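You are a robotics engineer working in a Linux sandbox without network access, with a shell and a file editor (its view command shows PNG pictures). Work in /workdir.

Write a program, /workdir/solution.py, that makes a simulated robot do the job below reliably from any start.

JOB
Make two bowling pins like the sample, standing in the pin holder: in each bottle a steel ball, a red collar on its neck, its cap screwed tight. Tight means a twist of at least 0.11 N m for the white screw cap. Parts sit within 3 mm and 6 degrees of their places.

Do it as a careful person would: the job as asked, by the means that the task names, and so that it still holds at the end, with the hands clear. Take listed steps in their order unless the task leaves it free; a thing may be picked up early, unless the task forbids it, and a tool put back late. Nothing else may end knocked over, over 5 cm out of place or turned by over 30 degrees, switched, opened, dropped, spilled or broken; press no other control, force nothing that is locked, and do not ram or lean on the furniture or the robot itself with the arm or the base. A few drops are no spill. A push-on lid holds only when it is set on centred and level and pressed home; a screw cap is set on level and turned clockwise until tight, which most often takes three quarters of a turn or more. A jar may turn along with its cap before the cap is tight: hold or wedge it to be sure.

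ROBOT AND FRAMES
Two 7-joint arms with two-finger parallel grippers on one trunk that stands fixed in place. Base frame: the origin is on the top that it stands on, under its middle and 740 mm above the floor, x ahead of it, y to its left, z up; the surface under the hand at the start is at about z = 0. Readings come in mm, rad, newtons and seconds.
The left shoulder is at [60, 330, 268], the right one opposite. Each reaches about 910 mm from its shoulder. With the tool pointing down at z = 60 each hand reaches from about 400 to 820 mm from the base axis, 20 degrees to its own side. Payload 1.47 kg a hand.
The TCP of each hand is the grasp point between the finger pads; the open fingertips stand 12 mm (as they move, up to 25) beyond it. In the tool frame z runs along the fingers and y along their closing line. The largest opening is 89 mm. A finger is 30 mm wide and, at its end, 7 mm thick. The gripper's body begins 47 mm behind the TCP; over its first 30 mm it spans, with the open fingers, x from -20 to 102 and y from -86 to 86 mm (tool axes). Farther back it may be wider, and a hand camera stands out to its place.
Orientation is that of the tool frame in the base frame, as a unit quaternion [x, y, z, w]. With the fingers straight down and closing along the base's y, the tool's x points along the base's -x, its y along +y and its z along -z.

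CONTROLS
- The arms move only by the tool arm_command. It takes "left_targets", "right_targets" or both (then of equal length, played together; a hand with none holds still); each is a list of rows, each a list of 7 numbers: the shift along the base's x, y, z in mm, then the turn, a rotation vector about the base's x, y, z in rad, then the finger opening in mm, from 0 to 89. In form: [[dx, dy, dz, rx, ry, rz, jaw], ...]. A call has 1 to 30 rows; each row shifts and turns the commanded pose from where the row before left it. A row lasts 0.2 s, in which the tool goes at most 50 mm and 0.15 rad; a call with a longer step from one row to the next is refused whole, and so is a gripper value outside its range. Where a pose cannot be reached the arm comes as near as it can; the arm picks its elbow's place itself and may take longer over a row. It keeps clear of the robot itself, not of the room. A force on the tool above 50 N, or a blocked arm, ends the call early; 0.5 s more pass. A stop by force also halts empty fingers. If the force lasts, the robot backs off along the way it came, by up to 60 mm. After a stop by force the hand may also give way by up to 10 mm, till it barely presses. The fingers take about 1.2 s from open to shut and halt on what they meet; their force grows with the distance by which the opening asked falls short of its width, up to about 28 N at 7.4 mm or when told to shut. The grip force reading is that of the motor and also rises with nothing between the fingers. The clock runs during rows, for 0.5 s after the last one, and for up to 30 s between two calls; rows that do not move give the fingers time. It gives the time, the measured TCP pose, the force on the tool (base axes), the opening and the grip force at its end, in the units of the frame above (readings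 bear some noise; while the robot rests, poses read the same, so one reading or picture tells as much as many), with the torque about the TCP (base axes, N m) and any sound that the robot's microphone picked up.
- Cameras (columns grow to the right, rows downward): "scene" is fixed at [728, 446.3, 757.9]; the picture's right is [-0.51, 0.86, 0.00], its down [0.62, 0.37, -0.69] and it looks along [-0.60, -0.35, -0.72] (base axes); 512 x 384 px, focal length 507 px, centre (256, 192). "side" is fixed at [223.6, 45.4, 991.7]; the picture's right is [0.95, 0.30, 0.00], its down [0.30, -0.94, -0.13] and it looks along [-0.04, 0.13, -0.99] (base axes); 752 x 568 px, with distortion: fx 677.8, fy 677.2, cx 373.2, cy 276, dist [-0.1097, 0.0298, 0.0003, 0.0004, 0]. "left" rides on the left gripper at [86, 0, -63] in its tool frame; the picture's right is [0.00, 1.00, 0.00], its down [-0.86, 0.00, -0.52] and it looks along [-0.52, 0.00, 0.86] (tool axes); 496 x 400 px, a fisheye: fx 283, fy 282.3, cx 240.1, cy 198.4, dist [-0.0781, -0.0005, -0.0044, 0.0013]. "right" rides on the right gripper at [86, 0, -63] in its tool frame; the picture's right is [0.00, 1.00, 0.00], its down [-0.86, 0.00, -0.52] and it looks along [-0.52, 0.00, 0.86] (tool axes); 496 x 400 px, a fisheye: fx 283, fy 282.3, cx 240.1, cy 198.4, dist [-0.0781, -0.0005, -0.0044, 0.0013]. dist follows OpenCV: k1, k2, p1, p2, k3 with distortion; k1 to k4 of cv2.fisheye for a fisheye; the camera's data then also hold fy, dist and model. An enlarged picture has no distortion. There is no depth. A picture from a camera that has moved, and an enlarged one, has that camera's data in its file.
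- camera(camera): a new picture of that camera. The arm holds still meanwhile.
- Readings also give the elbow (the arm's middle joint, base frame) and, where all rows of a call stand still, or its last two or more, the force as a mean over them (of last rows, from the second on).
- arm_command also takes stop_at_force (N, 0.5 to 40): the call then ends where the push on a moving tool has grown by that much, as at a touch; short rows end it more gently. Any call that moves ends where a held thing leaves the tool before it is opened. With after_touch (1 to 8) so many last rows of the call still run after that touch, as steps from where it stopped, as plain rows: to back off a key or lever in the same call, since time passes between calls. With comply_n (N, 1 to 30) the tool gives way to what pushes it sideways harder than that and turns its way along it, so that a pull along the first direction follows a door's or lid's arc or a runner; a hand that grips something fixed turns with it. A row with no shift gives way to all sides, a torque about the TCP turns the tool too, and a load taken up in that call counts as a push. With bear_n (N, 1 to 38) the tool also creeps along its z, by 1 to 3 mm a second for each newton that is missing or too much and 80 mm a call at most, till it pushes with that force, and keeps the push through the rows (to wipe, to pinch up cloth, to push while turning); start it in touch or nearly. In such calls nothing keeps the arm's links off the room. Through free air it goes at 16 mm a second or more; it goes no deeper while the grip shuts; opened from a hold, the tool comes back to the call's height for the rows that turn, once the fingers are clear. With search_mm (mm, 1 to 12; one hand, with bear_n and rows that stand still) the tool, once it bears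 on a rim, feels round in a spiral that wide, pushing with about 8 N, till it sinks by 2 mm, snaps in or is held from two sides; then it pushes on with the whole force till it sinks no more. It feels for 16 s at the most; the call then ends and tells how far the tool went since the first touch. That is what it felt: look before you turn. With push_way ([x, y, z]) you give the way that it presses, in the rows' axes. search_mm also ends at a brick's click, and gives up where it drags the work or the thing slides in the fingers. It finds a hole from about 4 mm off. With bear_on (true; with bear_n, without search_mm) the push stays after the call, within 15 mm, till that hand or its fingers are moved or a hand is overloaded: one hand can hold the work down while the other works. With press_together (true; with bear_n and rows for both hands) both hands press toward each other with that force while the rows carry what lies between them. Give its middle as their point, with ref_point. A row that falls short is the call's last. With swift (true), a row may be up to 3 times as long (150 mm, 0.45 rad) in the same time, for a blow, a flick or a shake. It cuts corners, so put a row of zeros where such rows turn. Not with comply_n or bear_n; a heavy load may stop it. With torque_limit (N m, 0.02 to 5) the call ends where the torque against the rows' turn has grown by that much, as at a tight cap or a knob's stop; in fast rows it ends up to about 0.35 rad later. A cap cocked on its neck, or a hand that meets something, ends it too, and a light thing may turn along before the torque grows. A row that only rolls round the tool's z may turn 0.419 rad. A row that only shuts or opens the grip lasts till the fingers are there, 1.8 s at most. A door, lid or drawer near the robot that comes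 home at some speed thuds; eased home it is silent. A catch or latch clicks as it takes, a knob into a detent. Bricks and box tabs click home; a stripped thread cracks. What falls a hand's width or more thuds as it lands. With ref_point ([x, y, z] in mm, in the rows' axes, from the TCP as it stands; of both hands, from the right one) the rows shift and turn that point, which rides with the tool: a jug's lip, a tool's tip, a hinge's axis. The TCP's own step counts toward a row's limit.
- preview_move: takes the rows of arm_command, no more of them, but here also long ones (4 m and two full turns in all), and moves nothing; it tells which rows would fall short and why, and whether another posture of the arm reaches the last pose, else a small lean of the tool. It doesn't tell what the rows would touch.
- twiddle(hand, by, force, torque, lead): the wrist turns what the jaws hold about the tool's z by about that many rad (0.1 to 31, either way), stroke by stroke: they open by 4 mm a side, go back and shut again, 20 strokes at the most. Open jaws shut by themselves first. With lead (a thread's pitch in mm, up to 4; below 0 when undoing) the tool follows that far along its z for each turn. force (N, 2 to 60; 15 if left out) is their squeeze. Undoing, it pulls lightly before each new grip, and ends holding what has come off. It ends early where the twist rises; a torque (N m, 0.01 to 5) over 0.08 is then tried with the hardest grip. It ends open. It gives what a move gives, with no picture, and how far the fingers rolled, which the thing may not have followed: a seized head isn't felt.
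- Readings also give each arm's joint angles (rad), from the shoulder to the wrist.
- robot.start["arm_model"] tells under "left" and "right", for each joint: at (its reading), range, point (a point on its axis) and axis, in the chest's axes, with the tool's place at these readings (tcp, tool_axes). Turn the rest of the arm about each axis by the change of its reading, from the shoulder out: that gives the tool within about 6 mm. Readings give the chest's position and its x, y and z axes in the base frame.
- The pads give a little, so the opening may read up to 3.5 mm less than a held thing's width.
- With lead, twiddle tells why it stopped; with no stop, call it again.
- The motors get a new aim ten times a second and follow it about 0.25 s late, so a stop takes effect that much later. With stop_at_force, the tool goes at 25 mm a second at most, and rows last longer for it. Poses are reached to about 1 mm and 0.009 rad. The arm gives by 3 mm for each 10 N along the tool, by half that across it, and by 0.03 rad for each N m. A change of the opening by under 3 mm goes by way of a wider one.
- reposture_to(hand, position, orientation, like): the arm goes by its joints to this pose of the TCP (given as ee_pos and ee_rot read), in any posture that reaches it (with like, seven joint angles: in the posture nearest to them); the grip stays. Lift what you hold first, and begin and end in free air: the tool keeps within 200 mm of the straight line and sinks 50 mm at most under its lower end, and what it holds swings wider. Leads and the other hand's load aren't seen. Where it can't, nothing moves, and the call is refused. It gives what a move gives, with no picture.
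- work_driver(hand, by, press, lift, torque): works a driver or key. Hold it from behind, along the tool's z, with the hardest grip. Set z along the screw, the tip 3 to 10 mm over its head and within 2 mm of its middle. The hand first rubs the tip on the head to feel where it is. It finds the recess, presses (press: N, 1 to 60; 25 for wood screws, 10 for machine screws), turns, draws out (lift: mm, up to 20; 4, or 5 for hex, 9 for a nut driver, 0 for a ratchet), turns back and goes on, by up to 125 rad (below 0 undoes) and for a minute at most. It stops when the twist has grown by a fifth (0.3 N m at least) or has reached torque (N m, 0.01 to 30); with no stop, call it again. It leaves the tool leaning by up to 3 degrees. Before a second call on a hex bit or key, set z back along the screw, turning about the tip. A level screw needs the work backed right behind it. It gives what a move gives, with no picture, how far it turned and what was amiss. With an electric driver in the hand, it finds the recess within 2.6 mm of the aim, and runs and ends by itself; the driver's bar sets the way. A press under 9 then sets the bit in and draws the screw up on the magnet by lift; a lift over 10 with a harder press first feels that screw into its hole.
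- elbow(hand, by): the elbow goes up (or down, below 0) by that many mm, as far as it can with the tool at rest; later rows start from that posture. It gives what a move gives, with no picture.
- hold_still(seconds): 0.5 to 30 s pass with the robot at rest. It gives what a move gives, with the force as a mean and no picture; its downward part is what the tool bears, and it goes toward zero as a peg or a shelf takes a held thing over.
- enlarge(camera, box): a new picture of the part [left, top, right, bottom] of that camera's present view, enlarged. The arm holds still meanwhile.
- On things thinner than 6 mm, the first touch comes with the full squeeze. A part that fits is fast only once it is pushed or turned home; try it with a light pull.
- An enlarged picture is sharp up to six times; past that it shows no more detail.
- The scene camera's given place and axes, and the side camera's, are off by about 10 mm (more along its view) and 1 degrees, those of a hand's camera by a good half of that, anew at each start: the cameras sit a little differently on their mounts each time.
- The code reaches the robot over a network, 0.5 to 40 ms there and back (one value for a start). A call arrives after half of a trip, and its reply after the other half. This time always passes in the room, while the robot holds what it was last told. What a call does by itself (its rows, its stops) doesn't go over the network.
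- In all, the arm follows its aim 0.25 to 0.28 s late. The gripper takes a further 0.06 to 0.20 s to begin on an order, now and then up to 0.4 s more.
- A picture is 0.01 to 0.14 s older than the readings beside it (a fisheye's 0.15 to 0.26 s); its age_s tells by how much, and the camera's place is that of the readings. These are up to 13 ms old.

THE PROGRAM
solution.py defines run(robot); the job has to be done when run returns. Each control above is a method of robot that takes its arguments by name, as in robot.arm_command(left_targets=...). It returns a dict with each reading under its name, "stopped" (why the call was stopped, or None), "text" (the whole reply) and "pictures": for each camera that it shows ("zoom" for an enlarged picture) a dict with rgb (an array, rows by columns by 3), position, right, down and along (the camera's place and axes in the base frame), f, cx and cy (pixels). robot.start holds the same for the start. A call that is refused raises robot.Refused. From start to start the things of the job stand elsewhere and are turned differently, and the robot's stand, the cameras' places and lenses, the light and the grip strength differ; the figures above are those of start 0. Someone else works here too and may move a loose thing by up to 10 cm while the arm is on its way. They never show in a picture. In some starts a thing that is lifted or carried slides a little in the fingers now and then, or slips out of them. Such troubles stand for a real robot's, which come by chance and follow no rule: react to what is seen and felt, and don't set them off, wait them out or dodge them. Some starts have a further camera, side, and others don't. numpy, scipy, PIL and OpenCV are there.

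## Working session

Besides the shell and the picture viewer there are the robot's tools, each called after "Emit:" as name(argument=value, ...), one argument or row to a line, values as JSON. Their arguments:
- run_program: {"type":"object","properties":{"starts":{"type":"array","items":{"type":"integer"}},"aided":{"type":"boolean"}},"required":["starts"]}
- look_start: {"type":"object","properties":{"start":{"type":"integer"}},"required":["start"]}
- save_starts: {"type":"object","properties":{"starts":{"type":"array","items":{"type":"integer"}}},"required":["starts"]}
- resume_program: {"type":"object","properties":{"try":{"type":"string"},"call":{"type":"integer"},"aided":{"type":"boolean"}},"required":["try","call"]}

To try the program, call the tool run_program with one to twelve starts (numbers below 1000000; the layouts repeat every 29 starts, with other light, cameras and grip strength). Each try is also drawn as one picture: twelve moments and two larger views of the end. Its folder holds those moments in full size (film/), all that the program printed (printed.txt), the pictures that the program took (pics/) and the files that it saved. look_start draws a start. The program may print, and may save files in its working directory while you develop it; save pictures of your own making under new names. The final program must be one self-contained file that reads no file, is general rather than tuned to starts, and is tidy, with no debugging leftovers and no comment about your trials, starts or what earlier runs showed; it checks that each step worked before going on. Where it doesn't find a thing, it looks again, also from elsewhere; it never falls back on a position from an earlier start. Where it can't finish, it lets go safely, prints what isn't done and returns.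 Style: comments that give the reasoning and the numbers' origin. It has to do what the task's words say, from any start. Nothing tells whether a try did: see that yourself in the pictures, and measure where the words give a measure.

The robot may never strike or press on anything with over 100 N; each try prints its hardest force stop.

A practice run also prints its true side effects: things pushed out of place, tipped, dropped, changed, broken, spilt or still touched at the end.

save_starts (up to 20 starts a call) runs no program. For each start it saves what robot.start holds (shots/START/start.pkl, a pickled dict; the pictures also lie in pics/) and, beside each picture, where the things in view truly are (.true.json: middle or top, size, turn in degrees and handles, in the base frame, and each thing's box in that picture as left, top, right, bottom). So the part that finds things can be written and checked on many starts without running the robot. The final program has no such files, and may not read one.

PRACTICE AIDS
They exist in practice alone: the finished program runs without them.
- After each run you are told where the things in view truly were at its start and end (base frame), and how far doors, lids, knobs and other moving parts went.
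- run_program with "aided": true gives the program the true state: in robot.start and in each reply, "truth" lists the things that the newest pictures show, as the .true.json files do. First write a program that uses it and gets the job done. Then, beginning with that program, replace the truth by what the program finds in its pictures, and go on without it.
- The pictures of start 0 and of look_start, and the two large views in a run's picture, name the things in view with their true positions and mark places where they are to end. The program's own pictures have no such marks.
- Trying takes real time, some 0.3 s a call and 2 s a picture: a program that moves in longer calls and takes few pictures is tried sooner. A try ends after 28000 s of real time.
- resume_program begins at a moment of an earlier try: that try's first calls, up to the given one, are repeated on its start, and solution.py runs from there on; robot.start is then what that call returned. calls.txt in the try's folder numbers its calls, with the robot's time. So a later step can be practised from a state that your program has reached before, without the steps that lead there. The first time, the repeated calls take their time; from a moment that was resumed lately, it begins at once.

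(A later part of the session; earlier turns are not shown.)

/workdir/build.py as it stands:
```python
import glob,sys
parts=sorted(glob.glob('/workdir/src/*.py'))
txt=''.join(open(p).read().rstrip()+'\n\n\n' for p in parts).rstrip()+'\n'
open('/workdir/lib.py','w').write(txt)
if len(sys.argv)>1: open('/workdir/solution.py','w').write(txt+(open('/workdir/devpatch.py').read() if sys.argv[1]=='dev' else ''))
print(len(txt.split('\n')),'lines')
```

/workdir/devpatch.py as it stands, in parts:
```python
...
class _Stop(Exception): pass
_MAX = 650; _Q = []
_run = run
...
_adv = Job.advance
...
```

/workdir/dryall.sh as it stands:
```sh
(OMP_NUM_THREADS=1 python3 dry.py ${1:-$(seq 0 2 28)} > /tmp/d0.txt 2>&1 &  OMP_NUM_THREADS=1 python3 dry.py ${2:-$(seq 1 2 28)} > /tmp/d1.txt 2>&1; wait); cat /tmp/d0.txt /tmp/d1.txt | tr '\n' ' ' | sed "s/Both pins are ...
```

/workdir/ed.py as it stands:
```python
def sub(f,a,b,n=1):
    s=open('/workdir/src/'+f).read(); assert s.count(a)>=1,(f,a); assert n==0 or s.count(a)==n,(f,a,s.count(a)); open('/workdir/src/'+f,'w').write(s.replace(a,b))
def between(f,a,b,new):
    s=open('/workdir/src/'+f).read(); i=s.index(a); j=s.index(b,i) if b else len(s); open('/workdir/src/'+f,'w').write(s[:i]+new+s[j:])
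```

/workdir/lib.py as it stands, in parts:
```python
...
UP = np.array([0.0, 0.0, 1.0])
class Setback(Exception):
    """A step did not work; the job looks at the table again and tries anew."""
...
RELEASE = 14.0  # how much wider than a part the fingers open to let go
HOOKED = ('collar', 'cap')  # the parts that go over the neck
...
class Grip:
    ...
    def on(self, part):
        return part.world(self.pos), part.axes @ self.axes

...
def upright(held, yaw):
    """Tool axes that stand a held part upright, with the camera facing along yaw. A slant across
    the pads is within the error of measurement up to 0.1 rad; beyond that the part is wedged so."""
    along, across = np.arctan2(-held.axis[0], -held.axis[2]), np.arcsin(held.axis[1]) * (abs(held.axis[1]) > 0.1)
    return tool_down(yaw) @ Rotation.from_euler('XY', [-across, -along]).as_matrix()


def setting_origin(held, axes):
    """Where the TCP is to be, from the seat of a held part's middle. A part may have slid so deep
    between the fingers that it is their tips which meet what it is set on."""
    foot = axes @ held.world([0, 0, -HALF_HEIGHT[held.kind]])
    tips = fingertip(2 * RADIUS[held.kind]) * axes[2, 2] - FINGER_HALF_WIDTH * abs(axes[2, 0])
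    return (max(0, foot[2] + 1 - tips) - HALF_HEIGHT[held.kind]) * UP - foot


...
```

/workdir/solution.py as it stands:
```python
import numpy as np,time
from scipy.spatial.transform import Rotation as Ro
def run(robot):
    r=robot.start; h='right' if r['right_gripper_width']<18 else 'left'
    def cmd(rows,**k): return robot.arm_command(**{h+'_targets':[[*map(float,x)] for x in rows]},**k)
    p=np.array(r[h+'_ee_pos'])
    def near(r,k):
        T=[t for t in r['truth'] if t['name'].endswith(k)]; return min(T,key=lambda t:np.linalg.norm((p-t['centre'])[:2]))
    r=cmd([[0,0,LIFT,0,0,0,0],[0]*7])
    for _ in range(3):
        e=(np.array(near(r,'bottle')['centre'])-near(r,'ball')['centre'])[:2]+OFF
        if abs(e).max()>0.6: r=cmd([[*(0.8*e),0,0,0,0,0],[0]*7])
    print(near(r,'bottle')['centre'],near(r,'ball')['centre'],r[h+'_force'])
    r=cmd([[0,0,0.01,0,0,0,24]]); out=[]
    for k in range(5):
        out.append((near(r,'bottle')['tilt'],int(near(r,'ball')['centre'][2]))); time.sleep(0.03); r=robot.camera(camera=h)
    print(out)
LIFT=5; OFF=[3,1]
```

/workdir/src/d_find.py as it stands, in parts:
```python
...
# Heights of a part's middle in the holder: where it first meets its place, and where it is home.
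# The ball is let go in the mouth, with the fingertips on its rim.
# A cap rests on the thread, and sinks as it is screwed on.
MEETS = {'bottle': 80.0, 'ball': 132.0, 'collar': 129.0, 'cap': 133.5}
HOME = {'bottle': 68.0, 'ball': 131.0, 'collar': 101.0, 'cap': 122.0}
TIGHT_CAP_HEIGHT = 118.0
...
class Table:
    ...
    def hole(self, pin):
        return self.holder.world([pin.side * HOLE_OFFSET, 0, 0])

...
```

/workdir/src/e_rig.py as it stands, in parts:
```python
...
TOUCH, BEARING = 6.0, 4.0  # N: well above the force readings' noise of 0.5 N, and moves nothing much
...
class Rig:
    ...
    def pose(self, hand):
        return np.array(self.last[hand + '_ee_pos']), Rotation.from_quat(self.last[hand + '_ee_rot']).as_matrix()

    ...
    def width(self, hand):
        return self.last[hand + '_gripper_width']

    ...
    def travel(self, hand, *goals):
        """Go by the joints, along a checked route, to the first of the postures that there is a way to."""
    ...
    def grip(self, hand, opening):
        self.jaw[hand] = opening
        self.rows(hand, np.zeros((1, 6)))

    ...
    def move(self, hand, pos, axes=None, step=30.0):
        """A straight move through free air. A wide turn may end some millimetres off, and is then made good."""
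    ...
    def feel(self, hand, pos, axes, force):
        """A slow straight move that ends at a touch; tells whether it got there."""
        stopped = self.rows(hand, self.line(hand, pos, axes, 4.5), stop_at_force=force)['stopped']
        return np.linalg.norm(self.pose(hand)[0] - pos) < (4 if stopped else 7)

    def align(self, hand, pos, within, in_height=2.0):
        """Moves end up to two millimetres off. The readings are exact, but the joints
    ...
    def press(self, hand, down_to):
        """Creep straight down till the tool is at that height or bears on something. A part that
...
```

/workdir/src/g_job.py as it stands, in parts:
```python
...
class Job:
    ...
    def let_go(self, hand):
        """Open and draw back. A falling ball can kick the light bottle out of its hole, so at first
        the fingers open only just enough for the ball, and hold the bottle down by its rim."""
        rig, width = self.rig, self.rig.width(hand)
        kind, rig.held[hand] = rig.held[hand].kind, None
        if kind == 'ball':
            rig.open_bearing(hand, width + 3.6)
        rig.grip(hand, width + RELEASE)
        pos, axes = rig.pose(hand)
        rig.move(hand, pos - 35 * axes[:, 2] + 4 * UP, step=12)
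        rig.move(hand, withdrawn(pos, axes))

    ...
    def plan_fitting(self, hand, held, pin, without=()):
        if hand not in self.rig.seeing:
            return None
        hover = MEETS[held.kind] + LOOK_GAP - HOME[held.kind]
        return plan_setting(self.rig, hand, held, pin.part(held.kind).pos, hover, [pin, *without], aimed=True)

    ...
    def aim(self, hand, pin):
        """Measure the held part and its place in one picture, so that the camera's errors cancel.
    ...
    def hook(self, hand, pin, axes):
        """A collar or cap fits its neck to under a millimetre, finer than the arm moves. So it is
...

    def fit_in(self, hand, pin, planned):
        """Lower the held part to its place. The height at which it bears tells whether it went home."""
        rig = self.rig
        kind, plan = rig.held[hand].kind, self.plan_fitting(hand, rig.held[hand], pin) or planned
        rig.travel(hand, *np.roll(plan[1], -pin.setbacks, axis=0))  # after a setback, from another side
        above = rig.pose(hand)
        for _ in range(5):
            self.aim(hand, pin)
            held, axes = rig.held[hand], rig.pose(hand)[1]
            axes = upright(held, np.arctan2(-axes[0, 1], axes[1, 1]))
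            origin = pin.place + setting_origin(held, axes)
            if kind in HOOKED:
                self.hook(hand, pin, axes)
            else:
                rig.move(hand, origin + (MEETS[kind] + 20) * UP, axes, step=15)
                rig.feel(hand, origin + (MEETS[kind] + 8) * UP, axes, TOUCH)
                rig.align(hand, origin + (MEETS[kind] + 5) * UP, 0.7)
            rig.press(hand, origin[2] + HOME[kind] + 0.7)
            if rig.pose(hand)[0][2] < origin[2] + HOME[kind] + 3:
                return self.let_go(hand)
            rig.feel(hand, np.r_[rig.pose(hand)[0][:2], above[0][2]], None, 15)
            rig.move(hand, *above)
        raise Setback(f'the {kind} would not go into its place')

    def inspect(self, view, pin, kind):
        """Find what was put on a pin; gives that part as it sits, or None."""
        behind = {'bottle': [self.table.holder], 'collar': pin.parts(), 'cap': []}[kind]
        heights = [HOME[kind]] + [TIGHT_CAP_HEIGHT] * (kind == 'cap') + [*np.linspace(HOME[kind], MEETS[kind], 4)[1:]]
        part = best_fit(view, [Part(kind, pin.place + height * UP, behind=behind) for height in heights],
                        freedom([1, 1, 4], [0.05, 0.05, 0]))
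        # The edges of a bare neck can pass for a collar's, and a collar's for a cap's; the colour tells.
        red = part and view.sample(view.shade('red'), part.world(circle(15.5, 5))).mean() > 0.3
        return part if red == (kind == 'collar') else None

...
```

```bash
cd /workdir && cp src_053/e_rig.py src/e_rig.py && cat > /tmp/e.py <<'E'
import sys; sys.path.insert(0,'/workdir')
from ed import *
between('g_job.py','''        """Open and draw back. A falling''','''        pos, axes = rig.pose(hand)
        rig.move(hand, pos - 35''','''        """Open and draw back."""
        rig = self.rig
        rig.held[hand] = None
        rig.grip(hand, rig.width(hand) + RELEASE)
''')
sub('g_job.py','''                rig.align(hand, origin + (MEETS[kind] + 5) * UP, 0.7)
''','''                rig.align(hand, origin + (MEETS[kind] + 5) * UP, 0.7)
''')
between('g_job.py','''    def fit_in(self''','''    def inspect(self''','''    def lower(self, hand, pin):
        """Bring the held part to its place; the height at which it bears tells whether it got there.
        A ball is held just clear of the mouth: fingers that open on the rim drag the light
        bottle aslant, and a ball that lands in it then can flip it out of its hole."""
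        rig = self.rig
        held, axes = rig.held[hand], rig.pose(hand)[1]
        axes = upright(held, np.arctan2(-axes[0, 1], axes[1, 1]))
        meets, home = (pin.place + setting_origin(held, axes) + height[held.kind] * UP for height in (MEETS, HOME))
        if held.kind in HOOKED:
            self.hook(hand, pin, axes)
        else:
            over = home if held.kind == 'ball' else meets + 5 * UP
            rig.move(hand, meets + 20 * UP, axes, step=15)
            rig.feel(hand, over + 3 * UP, axes, TOUCH)
            rig.align(hand, over, 0.7, 1.0)
        if held.kind != 'ball':
            rig.press(hand, home[2] + 0.7)
        return rig.pose(hand)[0][2] < home[2] + 3

    def fit_in(self, hand, pin, planned):
        """Aim the held part at its place, lower it and let go. Where it sticks, it is lifted and aimed anew."""
        rig = self.rig
        plan = self.plan_fitting(hand, rig.held[hand], pin) or planned
        rig.travel(hand, *np.roll(plan[1], -pin.setbacks, axis=0))  # after a setback, from another side
        above = rig.pose(hand)
        for _ in range(5):
            self.aim(hand, pin)
            if self.lower(hand, pin):
                return self.let_go(hand)
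            rig.feel(hand, np.r_[rig.pose(hand)[0][:2], above[0][2]], None, 15)
            rig.move(hand, *above)
        raise Setback(f'the {rig.held[hand].kind} would not go into its place')

''')
sub('d_find.py',"# The ball is let go in the mouth, with the fingertips on its rim.\n# A cap rests on the thread, and sinks as it is screwed on.","# The ball is let go just over the mouth. A cap rests on the thread, and sinks as it is screwed on.")
sub('d_find.py',"'ball': 131.0","'ball': 133.5")
E
python3 /tmp/e.py; python3 build.py; bash dryall.sh "0 2 12 28" "3 11 13 15"; python3 build.py dev; sed -i 's/^_MAX = 650/_MAX = 650/' solution.py; cat >> solution.py <<'E'
def _dadv2(self, pin):
    if pin.done >= 2: raise _Stop()
    return _adv(self, pin)
Job.advance = _dadv2
E
```

```text
1878 lines
0: ok 47+189 7s 2: ok 47+189 7s 12: ok 51+192 9s 28: ok 53+192 8s 3: ok 47+185 9s 11: ok 61+185 8s 13: ok 51+185 8s 15: ok 46+185 8s 
1878 lines
```

```bash
cd /workdir && python3 build.py dev; python3 -c "
import random; random.seed(5); print([random.randrange(30000)*29+l for l in (12,11,28,3,10,2,8,20,21,15,13,19)])"
```

```text
1878 lines
[591931, 242741, 704902, 340695, 755634, 656098, 799654, 703096, 619606, 503687, 27563, 798563]
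```

Emit:
run_program(
  starts=[591931,242741,704902,340695,755634,656098,799654,703096,619606,503687,27563,798563],
  aided=true,
)

```text
start 591931: the program ran to its end; ended at 705 s after 432 calls; force stops 0; side effects: none; picture: runs/071_start591931/film.png
truly, at the start (base frame, mm): empty white bottle middle [117.0, 112.0, 56.0], turned -165.0 degrees; steel ball middle [225.0, 475.0, 14.0], turned 85.0 degrees; red collar middle [31.0, 464.0, 5.0], turned -146.0 degrees; empty white bottle middle [84.0, 216.0, 56.0], turned -154.0 degrees; steel ball middle [258.0, 584.0, 8.0], turned 2.0 degrees; red collar middle [113.0, 407.0, 5.0], turned -95.0 degrees; white screw cap middle [379.0, 388.0, 10.0], turned 10.0 degrees; white screw cap middle [326.0, 239.0, 16.0], turned 13.0 degrees; folded t-shirt middle [39.0, 700.0, 31.0], turned 91.0 degrees; folded t-shirt middle [39.0, 708.0, 10.0], turned 89.0 degrees; green long-sleeved shirt middle [269.0, -101.0, 26.0]; red t-shirt middle [298.0, 730.0, 22.0]; pin work board middle [260.0, 310.0, 73.0], turned 90.0 degrees
truly, at the end (base frame, mm): empty white bottle middle [217.0, 267.0, 68.0], turned -167.0 degrees; steel ball middle [217.0, 267.0, 24.0], turned 68.0 degrees; red collar middle [162.0, 302.0, 42.0], turned 136.0 degrees; empty white bottle middle [185.0, 326.0, 43.0], turned 136.0 degrees; steel ball middle [213.0, 356.0, 35.0], turned -76.0 degrees; red collar middle [218.0, 267.0, 101.0], turned -110.0 degrees; white screw cap middle [150.0, 290.0, 43.0], turned 136.0 degrees; white screw cap middle [217.0, 267.0, 118.0], turned -143.0 degrees; red t-shirt middle [298.0, 730.0, 22.0]; green long-sleeved shirt middle [269.0, -101.0, 26.0]
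Setback: the bottle is no longer where it was seen
Setback: no bottle was found
Setback: no hand can get at the bottle
Setback: no hand can get at the bottle
Not done for one pin: put the bottle in, put the ball in, put the collar in, put the cap in, tighten the cap

start 242741: the program ran to its end; ended at 553 s after 353 calls; force stops 0; side effects: none; picture: runs/071_start242741/film.png
truly, at the start (base frame, mm): empty white bottle middle [297.0, 453.0, 62.0], turned -17.0 degrees; steel ball middle [152.0, 372.0, 8.0], turned 150.0 degrees; red collar middle [343.0, 231.0, 11.0], turned 118.0 degrees; empty white bottle middle [407.0, 147.0, 56.0], turned -24.0 degrees; steel ball middle [112.0, 215.0, 8.0], turned -26.0 degrees; red collar middle [386.0, 412.0, 5.0], turned 20.0 degrees; white screw cap middle [372.0, 56.0, 13.0], turned -56.0 degrees; white screw cap middle [421.0, 319.0, 10.0], turned -44.0 degrees; pin work board middle [260.0, 260.0, 73.0], turned 90.0 degrees; red t-shirt middle [298.0, 680.0, 22.0]; pin holder middle [220.0, 260.0, 15.0], turned 90.0 degrees; green long-sleeved shirt middle [269.0, -151.0, 26.0]
truly, at the end (base frame, mm): empty white bottle middle [220.0, 305.0, 68.0], turned -82.0 degrees; red collar middle [223.0, 219.0, 101.0], turned 154.0 degrees; empty white bottle middle [222.0, 219.0, 68.0], turned 20.0 degrees; steel ball middle [222.0, 219.0, 24.0], turned 67.0 degrees; red collar middle [221.0, 306.0, 101.0], turned -98.0 degrees; white screw cap middle [222.0, 219.0, 118.0], turned 158.0 degrees; white screw cap middle [221.0, 305.0, 118.0], turned 98.0 degrees; red t-shirt middle [298.0, 680.0, 22.0]; green long-sleeved shirt middle [269.0, -151.0, 26.0]
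Both pins are made.

start 704902: the program ran to its end; ended at 562 s after 368 calls; force stops 0; side effects: none; picture: runs/071_start704902/film.png
truly, at the start (base frame, mm): empty white bottle middle [381.0, 169.0, 56.0], turned -90.0 degrees; steel ball middle [388.0, 404.0, 8.0], turned -44.0 degrees; red collar middle [358.0, 485.0, 11.0], turned 124.0 degrees; empty white bottle middle [250.0, 103.0, 62.0], turned 63.0 degrees; steel ball middle [113.0, 192.0, 8.0], turned -90.0 degrees; red collar middle [314.0, 332.0, 11.0], turned 34.0 degrees; white screw cap middle [398.0, 579.0, 10.0], turned -77.0 degrees; white screw cap middle [74.0, 452.0, 10.0], turned 146.0 degrees; pin holder middle [220.0, 310.0, 15.0], turned 90.0 degrees; pin work board middle [260.0, 310.0, 73.0], turned 90.0 degrees; green long-sleeved shirt middle [269.0, -101.0, 26.0]; red t-shirt middle [298.0, 730.0, 22.0]
truly, at the end (base frame, mm): empty white bottle middle [220.0, 352.0, 68.0], turned -131.0 degrees; steel ball middle [220.0, 352.0, 24.0], turned 59.0 degrees; red collar middle [220.0, 352.0, 101.0], turned -85.0 degrees; empty white bottle middle [220.0, 267.0, 68.0], turned 59.0 degrees; steel ball middle [220.0, 267.0, 24.0], turned -152.0 degrees; red collar middle [220.0, 267.0, 101.0], turned 58.0 degrees; white screw cap middle [220.0, 352.0, 118.0], turned 97.0 degrees; white screw cap middle [220.0, 267.0, 118.0], turned -158.0 degrees; red t-shirt middle [298.0, 730.0, 22.0]; green long-sleeved shirt middle [269.0, -101.0, 26.0]
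Both pins are made.

start 340695: the program ran to its end; ended at 509 s after 330 calls; force stops 0; side effects: none; picture: runs/071_start340695/film.png
truly, at the start (base frame, mm): empty white bottle middle [403.0, 145.0, 56.0], turned -33.0 degrees; steel ball middle [275.0, 322.0, 24.0], turned 157.0 degrees; red collar middle [265.0, 310.0, 11.0], turned 90.0 degrees; empty white bottle middle [416.0, 240.0, 56.0], turned -29.0 degrees; steel ball middle [319.0, 102.0, 14.0], turned 108.0 degrees; red collar middle [363.0, 328.0, 10.0], turned 77.0 degrees; white screw cap middle [325.0, 10.0, 16.0], turned -15.0 degrees; white screw cap middle [96.0, 141.0, 10.0], turned 164.0 degrees; red t-shirt middle [298.0, 530.0, 22.0]; pin work board middle [260.0, 110.0, 73.0], turned 90.0 degrees; pin holder middle [220.0, 110.0, 15.0], turned 90.0 degrees; folded t-shirt middle [39.0, 500.0, 31.0], turned 91.0 degrees
truly, at the end (base frame, mm): empty white bottle middle [219.0, 66.0, 68.0], turned -51.0 degrees; steel ball middle [220.0, 153.0, 24.0], turned -163.0 degrees; red collar middle [218.0, 66.0, 101.0], turned 98.0 degrees; empty white bottle middle [220.0, 153.0, 68.0], turned -40.0 degrees; steel ball middle [219.0, 66.0, 24.0], turned 84.0 degrees; red collar middle [221.0, 153.0, 101.0], turned 99.0 degrees; white screw cap middle [219.0, 66.0, 118.0], turned 178.0 degrees; white screw cap middle [220.0, 153.0, 118.0], turned -38.0 degrees; red t-shirt middle [298.0, 530.0, 22.0]; green long-sleeved shirt middle [269.0, -301.0, 26.0]
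Both pins are made.

start 755634: the program ran to its end; ended at 492 s after 316 calls; force stops 0; side effects: none; picture: runs/071_start755634/film.png
truly, at the start (base frame, mm): empty white bottle middle [363.0, 123.0, 62.0], turned -108.0 degrees; steel ball middle [287.0, 403.0, 14.0], turned -167.0 degrees; red collar middle [466.0, 296.0, 5.0], turned -169.0 degrees; empty white bottle middle [431.0, 53.0, 56.0], turned 81.0 degrees; steel ball middle [349.0, 284.0, 26.0], turned -65.0 degrees; red collar middle [139.0, 135.0, 5.0], turned -175.0 degrees; white screw cap middle [229.0, 371.0, 16.0], turned 18.0 degrees; white screw cap middle [414.0, 192.0, 15.0], turned 70.0 degrees; red t-shirt middle [348.0, 580.0, 22.0]; pin work board middle [310.0, 160.0, 73.0], turned 90.0 degrees; pin holder middle [270.0, 160.0, 15.0], turned 90.0 degrees; green long-sleeved shirt middle [319.0, -251.0, 26.0]; folded t-shirt middle [89.0, 550.0, 31.0], turned 91.0 degrees
truly, at the end (base frame, mm): empty white bottle middle [273.0, 206.0, 68.0], turned -77.0 degrees; steel ball middle [273.0, 206.0, 24.0], turned 140.0 degrees; red collar middle [273.0, 207.0, 101.0], turned -176.0 degrees; empty white bottle middle [238.0, 127.0, 51.0], turned 64.0 degrees; steel ball middle [271.0, 122.0, 26.0], turned -65.0 degrees; red collar middle [139.0, 135.0, 5.0], turned -175.0 degrees; white screw cap middle [273.0, 206.0, 118.0], turned 173.0 degrees; white screw cap middle [415.0, 192.0, 14.0], turned 70.0 degrees; red t-shirt middle [348.0, 580.0, 22.0]; green long-sleeved shirt middle [319.0, -251.0, 26.0]; folded t-shirt middle [89.0, 550.0, 31.0], turned 91.0 degrees; folded t-shirt middle [89.0, 558.0, 10.0], turned 89.0 degrees
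Setback: the bottle is no longer where it was seen
Setback: no bottle was found
Setback: no bottle was found
Setback: no bottle was found
Not done for one pin: put the bottle in, put the ball in, put the collar in, put the cap in, tighten the cap

start 656098: the program ran to its end; ended at 515 s after 337 calls; force stops 0; side effects: none; picture: runs/071_start656098/film.png
truly, at the start (base frame, mm): empty white bottle middle [453.0, 65.0, 56.0], turned -126.0 degrees; steel ball middle [340.0, 349.0, 14.0], turned 63.0 degrees; red collar middle [454.0, 195.0, 5.0], turned 43.0 degrees; empty white bottle middle [479.0, 144.0, 19.0], turned 88.0 degrees; steel ball middle [271.0, 504.0, 8.0], turned -69.0 degrees; red collar middle [453.0, 316.0, 5.0], turned 167.0 degrees; white screw cap middle [168.0, -16.0, 10.0], turned 125.0 degrees; white screw cap middle [313.0, -28.0, 16.0], turned -54.0 degrees; pin work board middle [310.0, 160.0, 73.0], turned 90.0 degrees; pin holder middle [270.0, 160.0, 15.0], turned 90.0 degrees; red t-shirt middle [348.0, 580.0, 22.0]; green long-sleeved shirt middle [319.0, -251.0, 26.0]
truly, at the end (base frame, mm): empty white bottle middle [271.0, 119.0, 68.0], turned -86.0 degrees; steel ball middle [271.0, 119.0, 24.0], turned -178.0 degrees; red collar middle [271.0, 120.0, 101.0], turned 34.0 degrees; empty white bottle middle [271.0, 205.0, 68.0], turned -58.0 degrees; steel ball middle [271.0, 205.0, 24.0], turned -123.0 degrees; red collar middle [271.0, 204.0, 101.0], turned 128.0 degrees; white screw cap middle [271.0, 205.0, 118.0], turned -36.0 degrees; white screw cap middle [271.0, 119.0, 118.0], turned 164.0 degrees; red t-shirt middle [348.0, 580.0, 22.0]; green long-sleeved shirt middle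 [319.0, -251.0, 26.0]; folded t-shirt middle [89.0, 550.0, 31.0], turned 91.0 degrees; folded t-shirt middle [89.0, 558.0, 10.0], turned 89.0 degrees
Both pins are made.

start 799654: the program ran to its end; ended at 521 s after 325 calls; force stops 0; side effects: none; picture: runs/071_start799654/film.png
truly, at the start (base frame, mm): empty white bottle middle [471.0, 98.0, 19.0], turned 97.0 degrees; steel ball middle [147.0, 167.0, 8.0], turned -159.0 degrees; red collar middle [447.0, 133.0, 5.0], turned 109.0 degrees; empty white bottle middle [324.0, -22.0, 62.0], turned -174.0 degrees; steel ball middle [296.0, 378.0, 14.0], turned 177.0 degrees; red collar middle [400.0, 262.0, 11.0], turned 152.0 degrees; white screw cap middle [289.0, 429.0, 10.0], turned 113.0 degrees; white screw cap middle [132.0, 191.0, 10.0], turned -112.0 degrees; pin work board middle [310.0, 160.0, 73.0], turned 90.0 degrees; pin holder middle [270.0, 160.0, 15.0], turned 90.0 degrees; red t-shirt middle [348.0, 580.0, 22.0]; folded t-shirt middle [89.0, 550.0, 31.0], turned 91.0 degrees; folded t-shirt middle [90.0, 558.0, 10.0], turned 89.0 degrees; green long-sleeved shirt middle [319.0, -251.0, 26.0]
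truly, at the end (base frame, mm): empty white bottle middle [272.0, 202.0, 68.0], turned -56.0 degrees; steel ball middle [273.0, 115.0, 24.0], turned 86.0 degrees; red collar middle [273.0, 115.0, 101.0], turned 109.0 degrees; empty white bottle middle [273.0, 115.0, 68.0], turned -172.0 degrees; steel ball middle [272.0, 202.0, 24.0], turned 178.0 degrees; red collar middle [273.0, 203.0, 101.0], turned 158.0 degrees; white screw cap middle [272.0, 202.0, 118.0], turned -101.0 degrees; white screw cap middle [273.0, 115.0, 118.0], turned 52.0 degrees; red t-shirt middle [348.0, 580.0, 22.0]; green long-sleeved shirt middle [319.0, -251.0, 26.0]; folded t-shirt middle [89.0, 550.0, 31.0], turned 91.0 degrees; folded t-shirt middle [90.0, 558.0, 10.0], turned 89.0 degrees
Both pins are made.

start 703096: the program ran to its end; ended at 485 s after 313 calls; force stops 0; side effects: none; picture: runs/071_start703096/film.png
truly, at the start (base frame, mm): empty white bottle middle [428.0, 40.0, 19.0], turned -77.0 degrees; steel ball middle [84.0, 135.0, 8.0], turned -62.0 degrees; red collar middle [294.0, 336.0, 11.0], turned 37.0 degrees; empty white bottle middle [415.0, -88.0, 56.0], turned -164.0 degrees; steel ball middle [148.0, -6.0, 8.0], turned -75.0 degrees; red collar middle [57.0, 134.0, 5.0], turned 159.0 degrees; white screw cap middle [140.0, 187.0, 10.0], turned -33.0 degrees; white screw cap middle [402.0, 82.0, 10.0], turned -37.0 degrees; red t-shirt middle [298.0, 530.0, 22.0]; folded t-shirt middle [39.0, 500.0, 31.0], turned 91.0 degrees; folded t-shirt middle [40.0, 508.0, 10.0], turned 89.0 degrees; pin work board middle [260.0, 110.0, 73.0], turned 90.0 degrees; pin holder middle [220.0, 110.0, 15.0], turned 90.0 degrees
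truly, at the end (base frame, mm): empty white bottle middle [220.0, 154.0, 68.0], turned 38.0 degrees; steel ball middle [220.0, 154.0, 24.0], turned 119.0 degrees; red collar middle [219.0, 155.0, 101.0], turned 5.0 degrees; empty white bottle middle [219.0, 68.0, 68.0], turned -173.0 degrees; steel ball middle [219.0, 68.0, 24.0], turned -53.0 degrees; red collar middle [218.0, 69.0, 101.0], turned 160.0 degrees; white screw cap middle [220.0, 154.0, 118.0], turned 123.0 degrees; white screw cap middle [219.0, 68.0, 118.0], turned 152.0 degrees; red t-shirt middle [298.0, 530.0, 22.0]; green long-sleeved shirt middle [269.0, -301.0, 26.0]
Both pins are made.

start 619606: the program ran to its end; ended at 508 s after 336 calls; force stops 0; side effects: none; picture: runs/071_start619606/film.png
truly, at the start (base frame, mm): empty white bottle middle [486.0, 23.0, 19.0], turned 93.0 degrees; steel ball middle [179.0, 169.0, 8.0], turned -160.0 degrees; red collar middle [169.0, 301.0, 5.0], turned 8.0 degrees; empty white bottle middle [369.0, 187.0, 62.0], turned -90.0 degrees; steel ball middle [319.0, 408.0, 14.0], turned 31.0 degrees; red collar middle [201.0, 389.0, 9.0], turned 72.0 degrees; white screw cap middle [435.0, 150.0, 10.0], turned -154.0 degrees; white screw cap middle [370.0, 386.0, 16.0], turned -154.0 degrees; red t-shirt middle [348.0, 580.0, 22.0]; pin work board middle [310.0, 160.0, 73.0], turned 90.0 degrees; pin holder middle [270.0, 160.0, 15.0], turned 90.0 degrees; folded t-shirt middle [89.0, 550.0, 31.0], turned 91.0 degrees; folded t-shirt middle [90.0, 558.0, 10.0], turned 89.0 degrees; green long-sleeved shirt middle [319.0, -251.0, 26.0]
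truly, at the end (base frame, mm): empty white bottle middle [271.0, 119.0, 68.0], turned -124.0 degrees; steel ball middle [271.0, 119.0, 24.0], turned -101.0 degrees; red collar middle [272.0, 119.0, 101.0], turned 50.0 degrees; empty white bottle middle [270.0, 204.0, 68.0], turned -95.0 degrees; steel ball middle [270.0, 204.0, 24.0], turned -61.0 degrees; red collar middle [271.0, 204.0, 101.0], turned 90.0 degrees; white screw cap middle [271.0, 119.0, 118.0], turned 65.0 degrees; white screw cap middle [270.0, 204.0, 118.0], turned -6.0 degrees; red t-shirt middle [348.0, 580.0, 22.0]; green long-sleeved shirt middle [319.0, -251.0, 26.0]; folded t-shirt middle [89.0, 550.0, 31.0], turned 91.0 degrees; folded t-shirt middle [90.0, 558.0, 10.0], turned 89.0 degrees
Both pins are made.

start 503687: the program ran to its end; ended at 495 s after 317 calls; force stops 0; side effects: none; picture: runs/071_start503687/film.png
truly, at the start (base frame, mm): empty white bottle middle [106.0, 67.0, 56.0], turned 92.0 degrees; steel ball middle [389.0, 32.0, 8.0], turned 152.0 degrees; red collar middle [30.0, 232.0, 5.0], turned 56.0 degrees; empty white bottle middle [103.0, 137.0, 56.0], turned -86.0 degrees; steel ball middle [299.0, 120.0, 14.0], turned -171.0 degrees; red collar middle [234.0, 285.0, 11.0], turned 110.0 degrees; white screw cap middle [350.0, 119.0, 16.0], turned -129.0 degrees; white screw cap middle [320.0, -84.0, 16.0], turned -123.0 degrees; red t-shirt middle [298.0, 530.0, 22.0]; pin work board middle [260.0, 110.0, 73.0], turned 90.0 degrees; pin holder middle [220.0, 110.0, 15.0], turned 90.0 degrees; folded t-shirt middle [39.0, 500.0, 31.0], turned 91.0 degrees
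truly, at the end (base frame, mm): empty white bottle middle [220.0, 69.0, 68.0], turned 119.0 degrees; steel ball middle [220.0, 69.0, 24.0], turned -38.0 degrees; red collar middle [221.0, 68.0, 101.0], turned -3.0 degrees; empty white bottle middle [219.0, 156.0, 68.0], turned -82.0 degrees; steel ball middle [219.0, 156.0, 24.0], turned -164.0 degrees; red collar middle [219.0, 156.0, 101.0], turned 107.0 degrees; white screw cap middle [219.0, 156.0, 118.0], turned 90.0 degrees; white screw cap middle [220.0, 69.0, 118.0], turned 96.0 degrees; red t-shirt middle [298.0, 530.0, 22.0]; green long-sleeved shirt middle [269.0, -301.0, 26.0]
Both pins are made.

start 27563: the program ran to its end; ended at 556 s after 345 calls; force stops 0; side effects: none; picture: runs/071_start27563/film.png
truly, at the start (base frame, mm): empty white bottle middle [125.0, 244.0, 56.0], turned -2.0 degrees; steel ball middle [180.0, 396.0, 14.0], turned -6.0 degrees; red collar middle [325.0, 261.0, 11.0], turned -86.0 degrees; empty white bottle middle [405.0, 236.0, 56.0], turned -67.0 degrees; steel ball middle [265.0, 391.0, 14.0], turned 143.0 degrees; red collar middle [300.0, 492.0, 5.0], turned 9.0 degrees; white screw cap middle [307.0, -15.0, 16.0], turned 66.0 degrees; white screw cap middle [108.0, 56.0, 10.0], turned -124.0 degrees; folded t-shirt middle [39.0, 600.0, 31.0], turned 91.0 degrees; folded t-shirt middle [39.0, 608.0, 10.0], turned 89.0 degrees; pin work board middle [260.0, 210.0, 73.0], turned 90.0 degrees; red t-shirt middle [298.0, 630.0, 22.0]; pin holder middle [220.0, 210.0, 15.0], turned 90.0 degrees; green long-sleeved shirt middle [269.0, -201.0, 26.0]
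truly, at the end (base frame, mm): empty white bottle middle [219.0, 253.0, 68.0], turned 71.0 degrees; steel ball middle [219.0, 253.0, 24.0], turned -55.0 degrees; red collar middle [220.0, 169.0, 101.0], turned -74.0 degrees; empty white bottle middle [220.0, 168.0, 68.0], turned -85.0 degrees; steel ball middle [220.0, 168.0, 24.0], turned 82.0 degrees; red collar middle [219.0, 253.0, 101.0], turned 9.0 degrees; white screw cap middle [219.0, 253.0, 118.0], turned -77.0 degrees; white screw cap middle [220.0, 168.0, 118.0], turned 82.0 degrees; red t-shirt middle [298.0, 630.0, 22.0]; green long-sleeved shirt middle [269.0, -201.0, 26.0]
Setback: the right hand did not get hold of the cap
Both pins are made.

start 798563: the program ran to its end; ended at 566 s after 358 calls; force stops 0; side effects: none; picture: runs/071_start798563/film.png
truly, at the start (base frame, mm): empty white bottle middle [341.0, 136.0, 62.0], turned 26.0 degrees; steel ball middle [132.0, 44.0, 8.0], turned 49.0 degrees; red collar middle [110.0, 234.0, 5.0], turned -30.0 degrees; empty white bottle middle [392.0, 253.0, 56.0], turned -177.0 degrees; steel ball middle [381.0, 73.0, 8.0], turned -82.0 degrees; red collar middle [372.0, 375.0, 9.0], turned 160.0 degrees; white screw cap middle [352.0, 309.0, 16.0], turned 164.0 degrees; white screw cap middle [286.0, 270.0, 16.0], turned -91.0 degrees; pin work board middle [260.0, 210.0, 73.0], turned 90.0 degrees; red t-shirt middle [298.0, 630.0, 22.0]; pin holder middle [220.0, 210.0, 15.0], turned 90.0 degrees; green long-sleeved shirt middle [269.0, -201.0, 26.0]
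truly, at the end (base frame, mm): empty white bottle middle [222.0, 167.0, 68.0], turned 34.0 degrees; steel ball middle [222.0, 167.0, 24.0], turned 52.0 degrees; red collar middle [223.0, 167.0, 101.0], turned -32.0 degrees; empty white bottle middle [222.0, 254.0, 68.0], turned -149.0 degrees; steel ball middle [222.0, 254.0, 24.0], turned 43.0 degrees; red collar middle [222.0, 254.0, 101.0], turned -156.0 degrees; white screw cap middle [222.0, 254.0, 118.0], turned 74.0 degrees; white screw cap middle [222.0, 167.0, 118.0], turned 118.0 degrees; red t-shirt middle [298.0, 630.0, 22.0]; green long-sleeved shirt middle [269.0, -201.0, 26.0]
Setback: the right hand did not get hold of the cap
Both pins are made.
```

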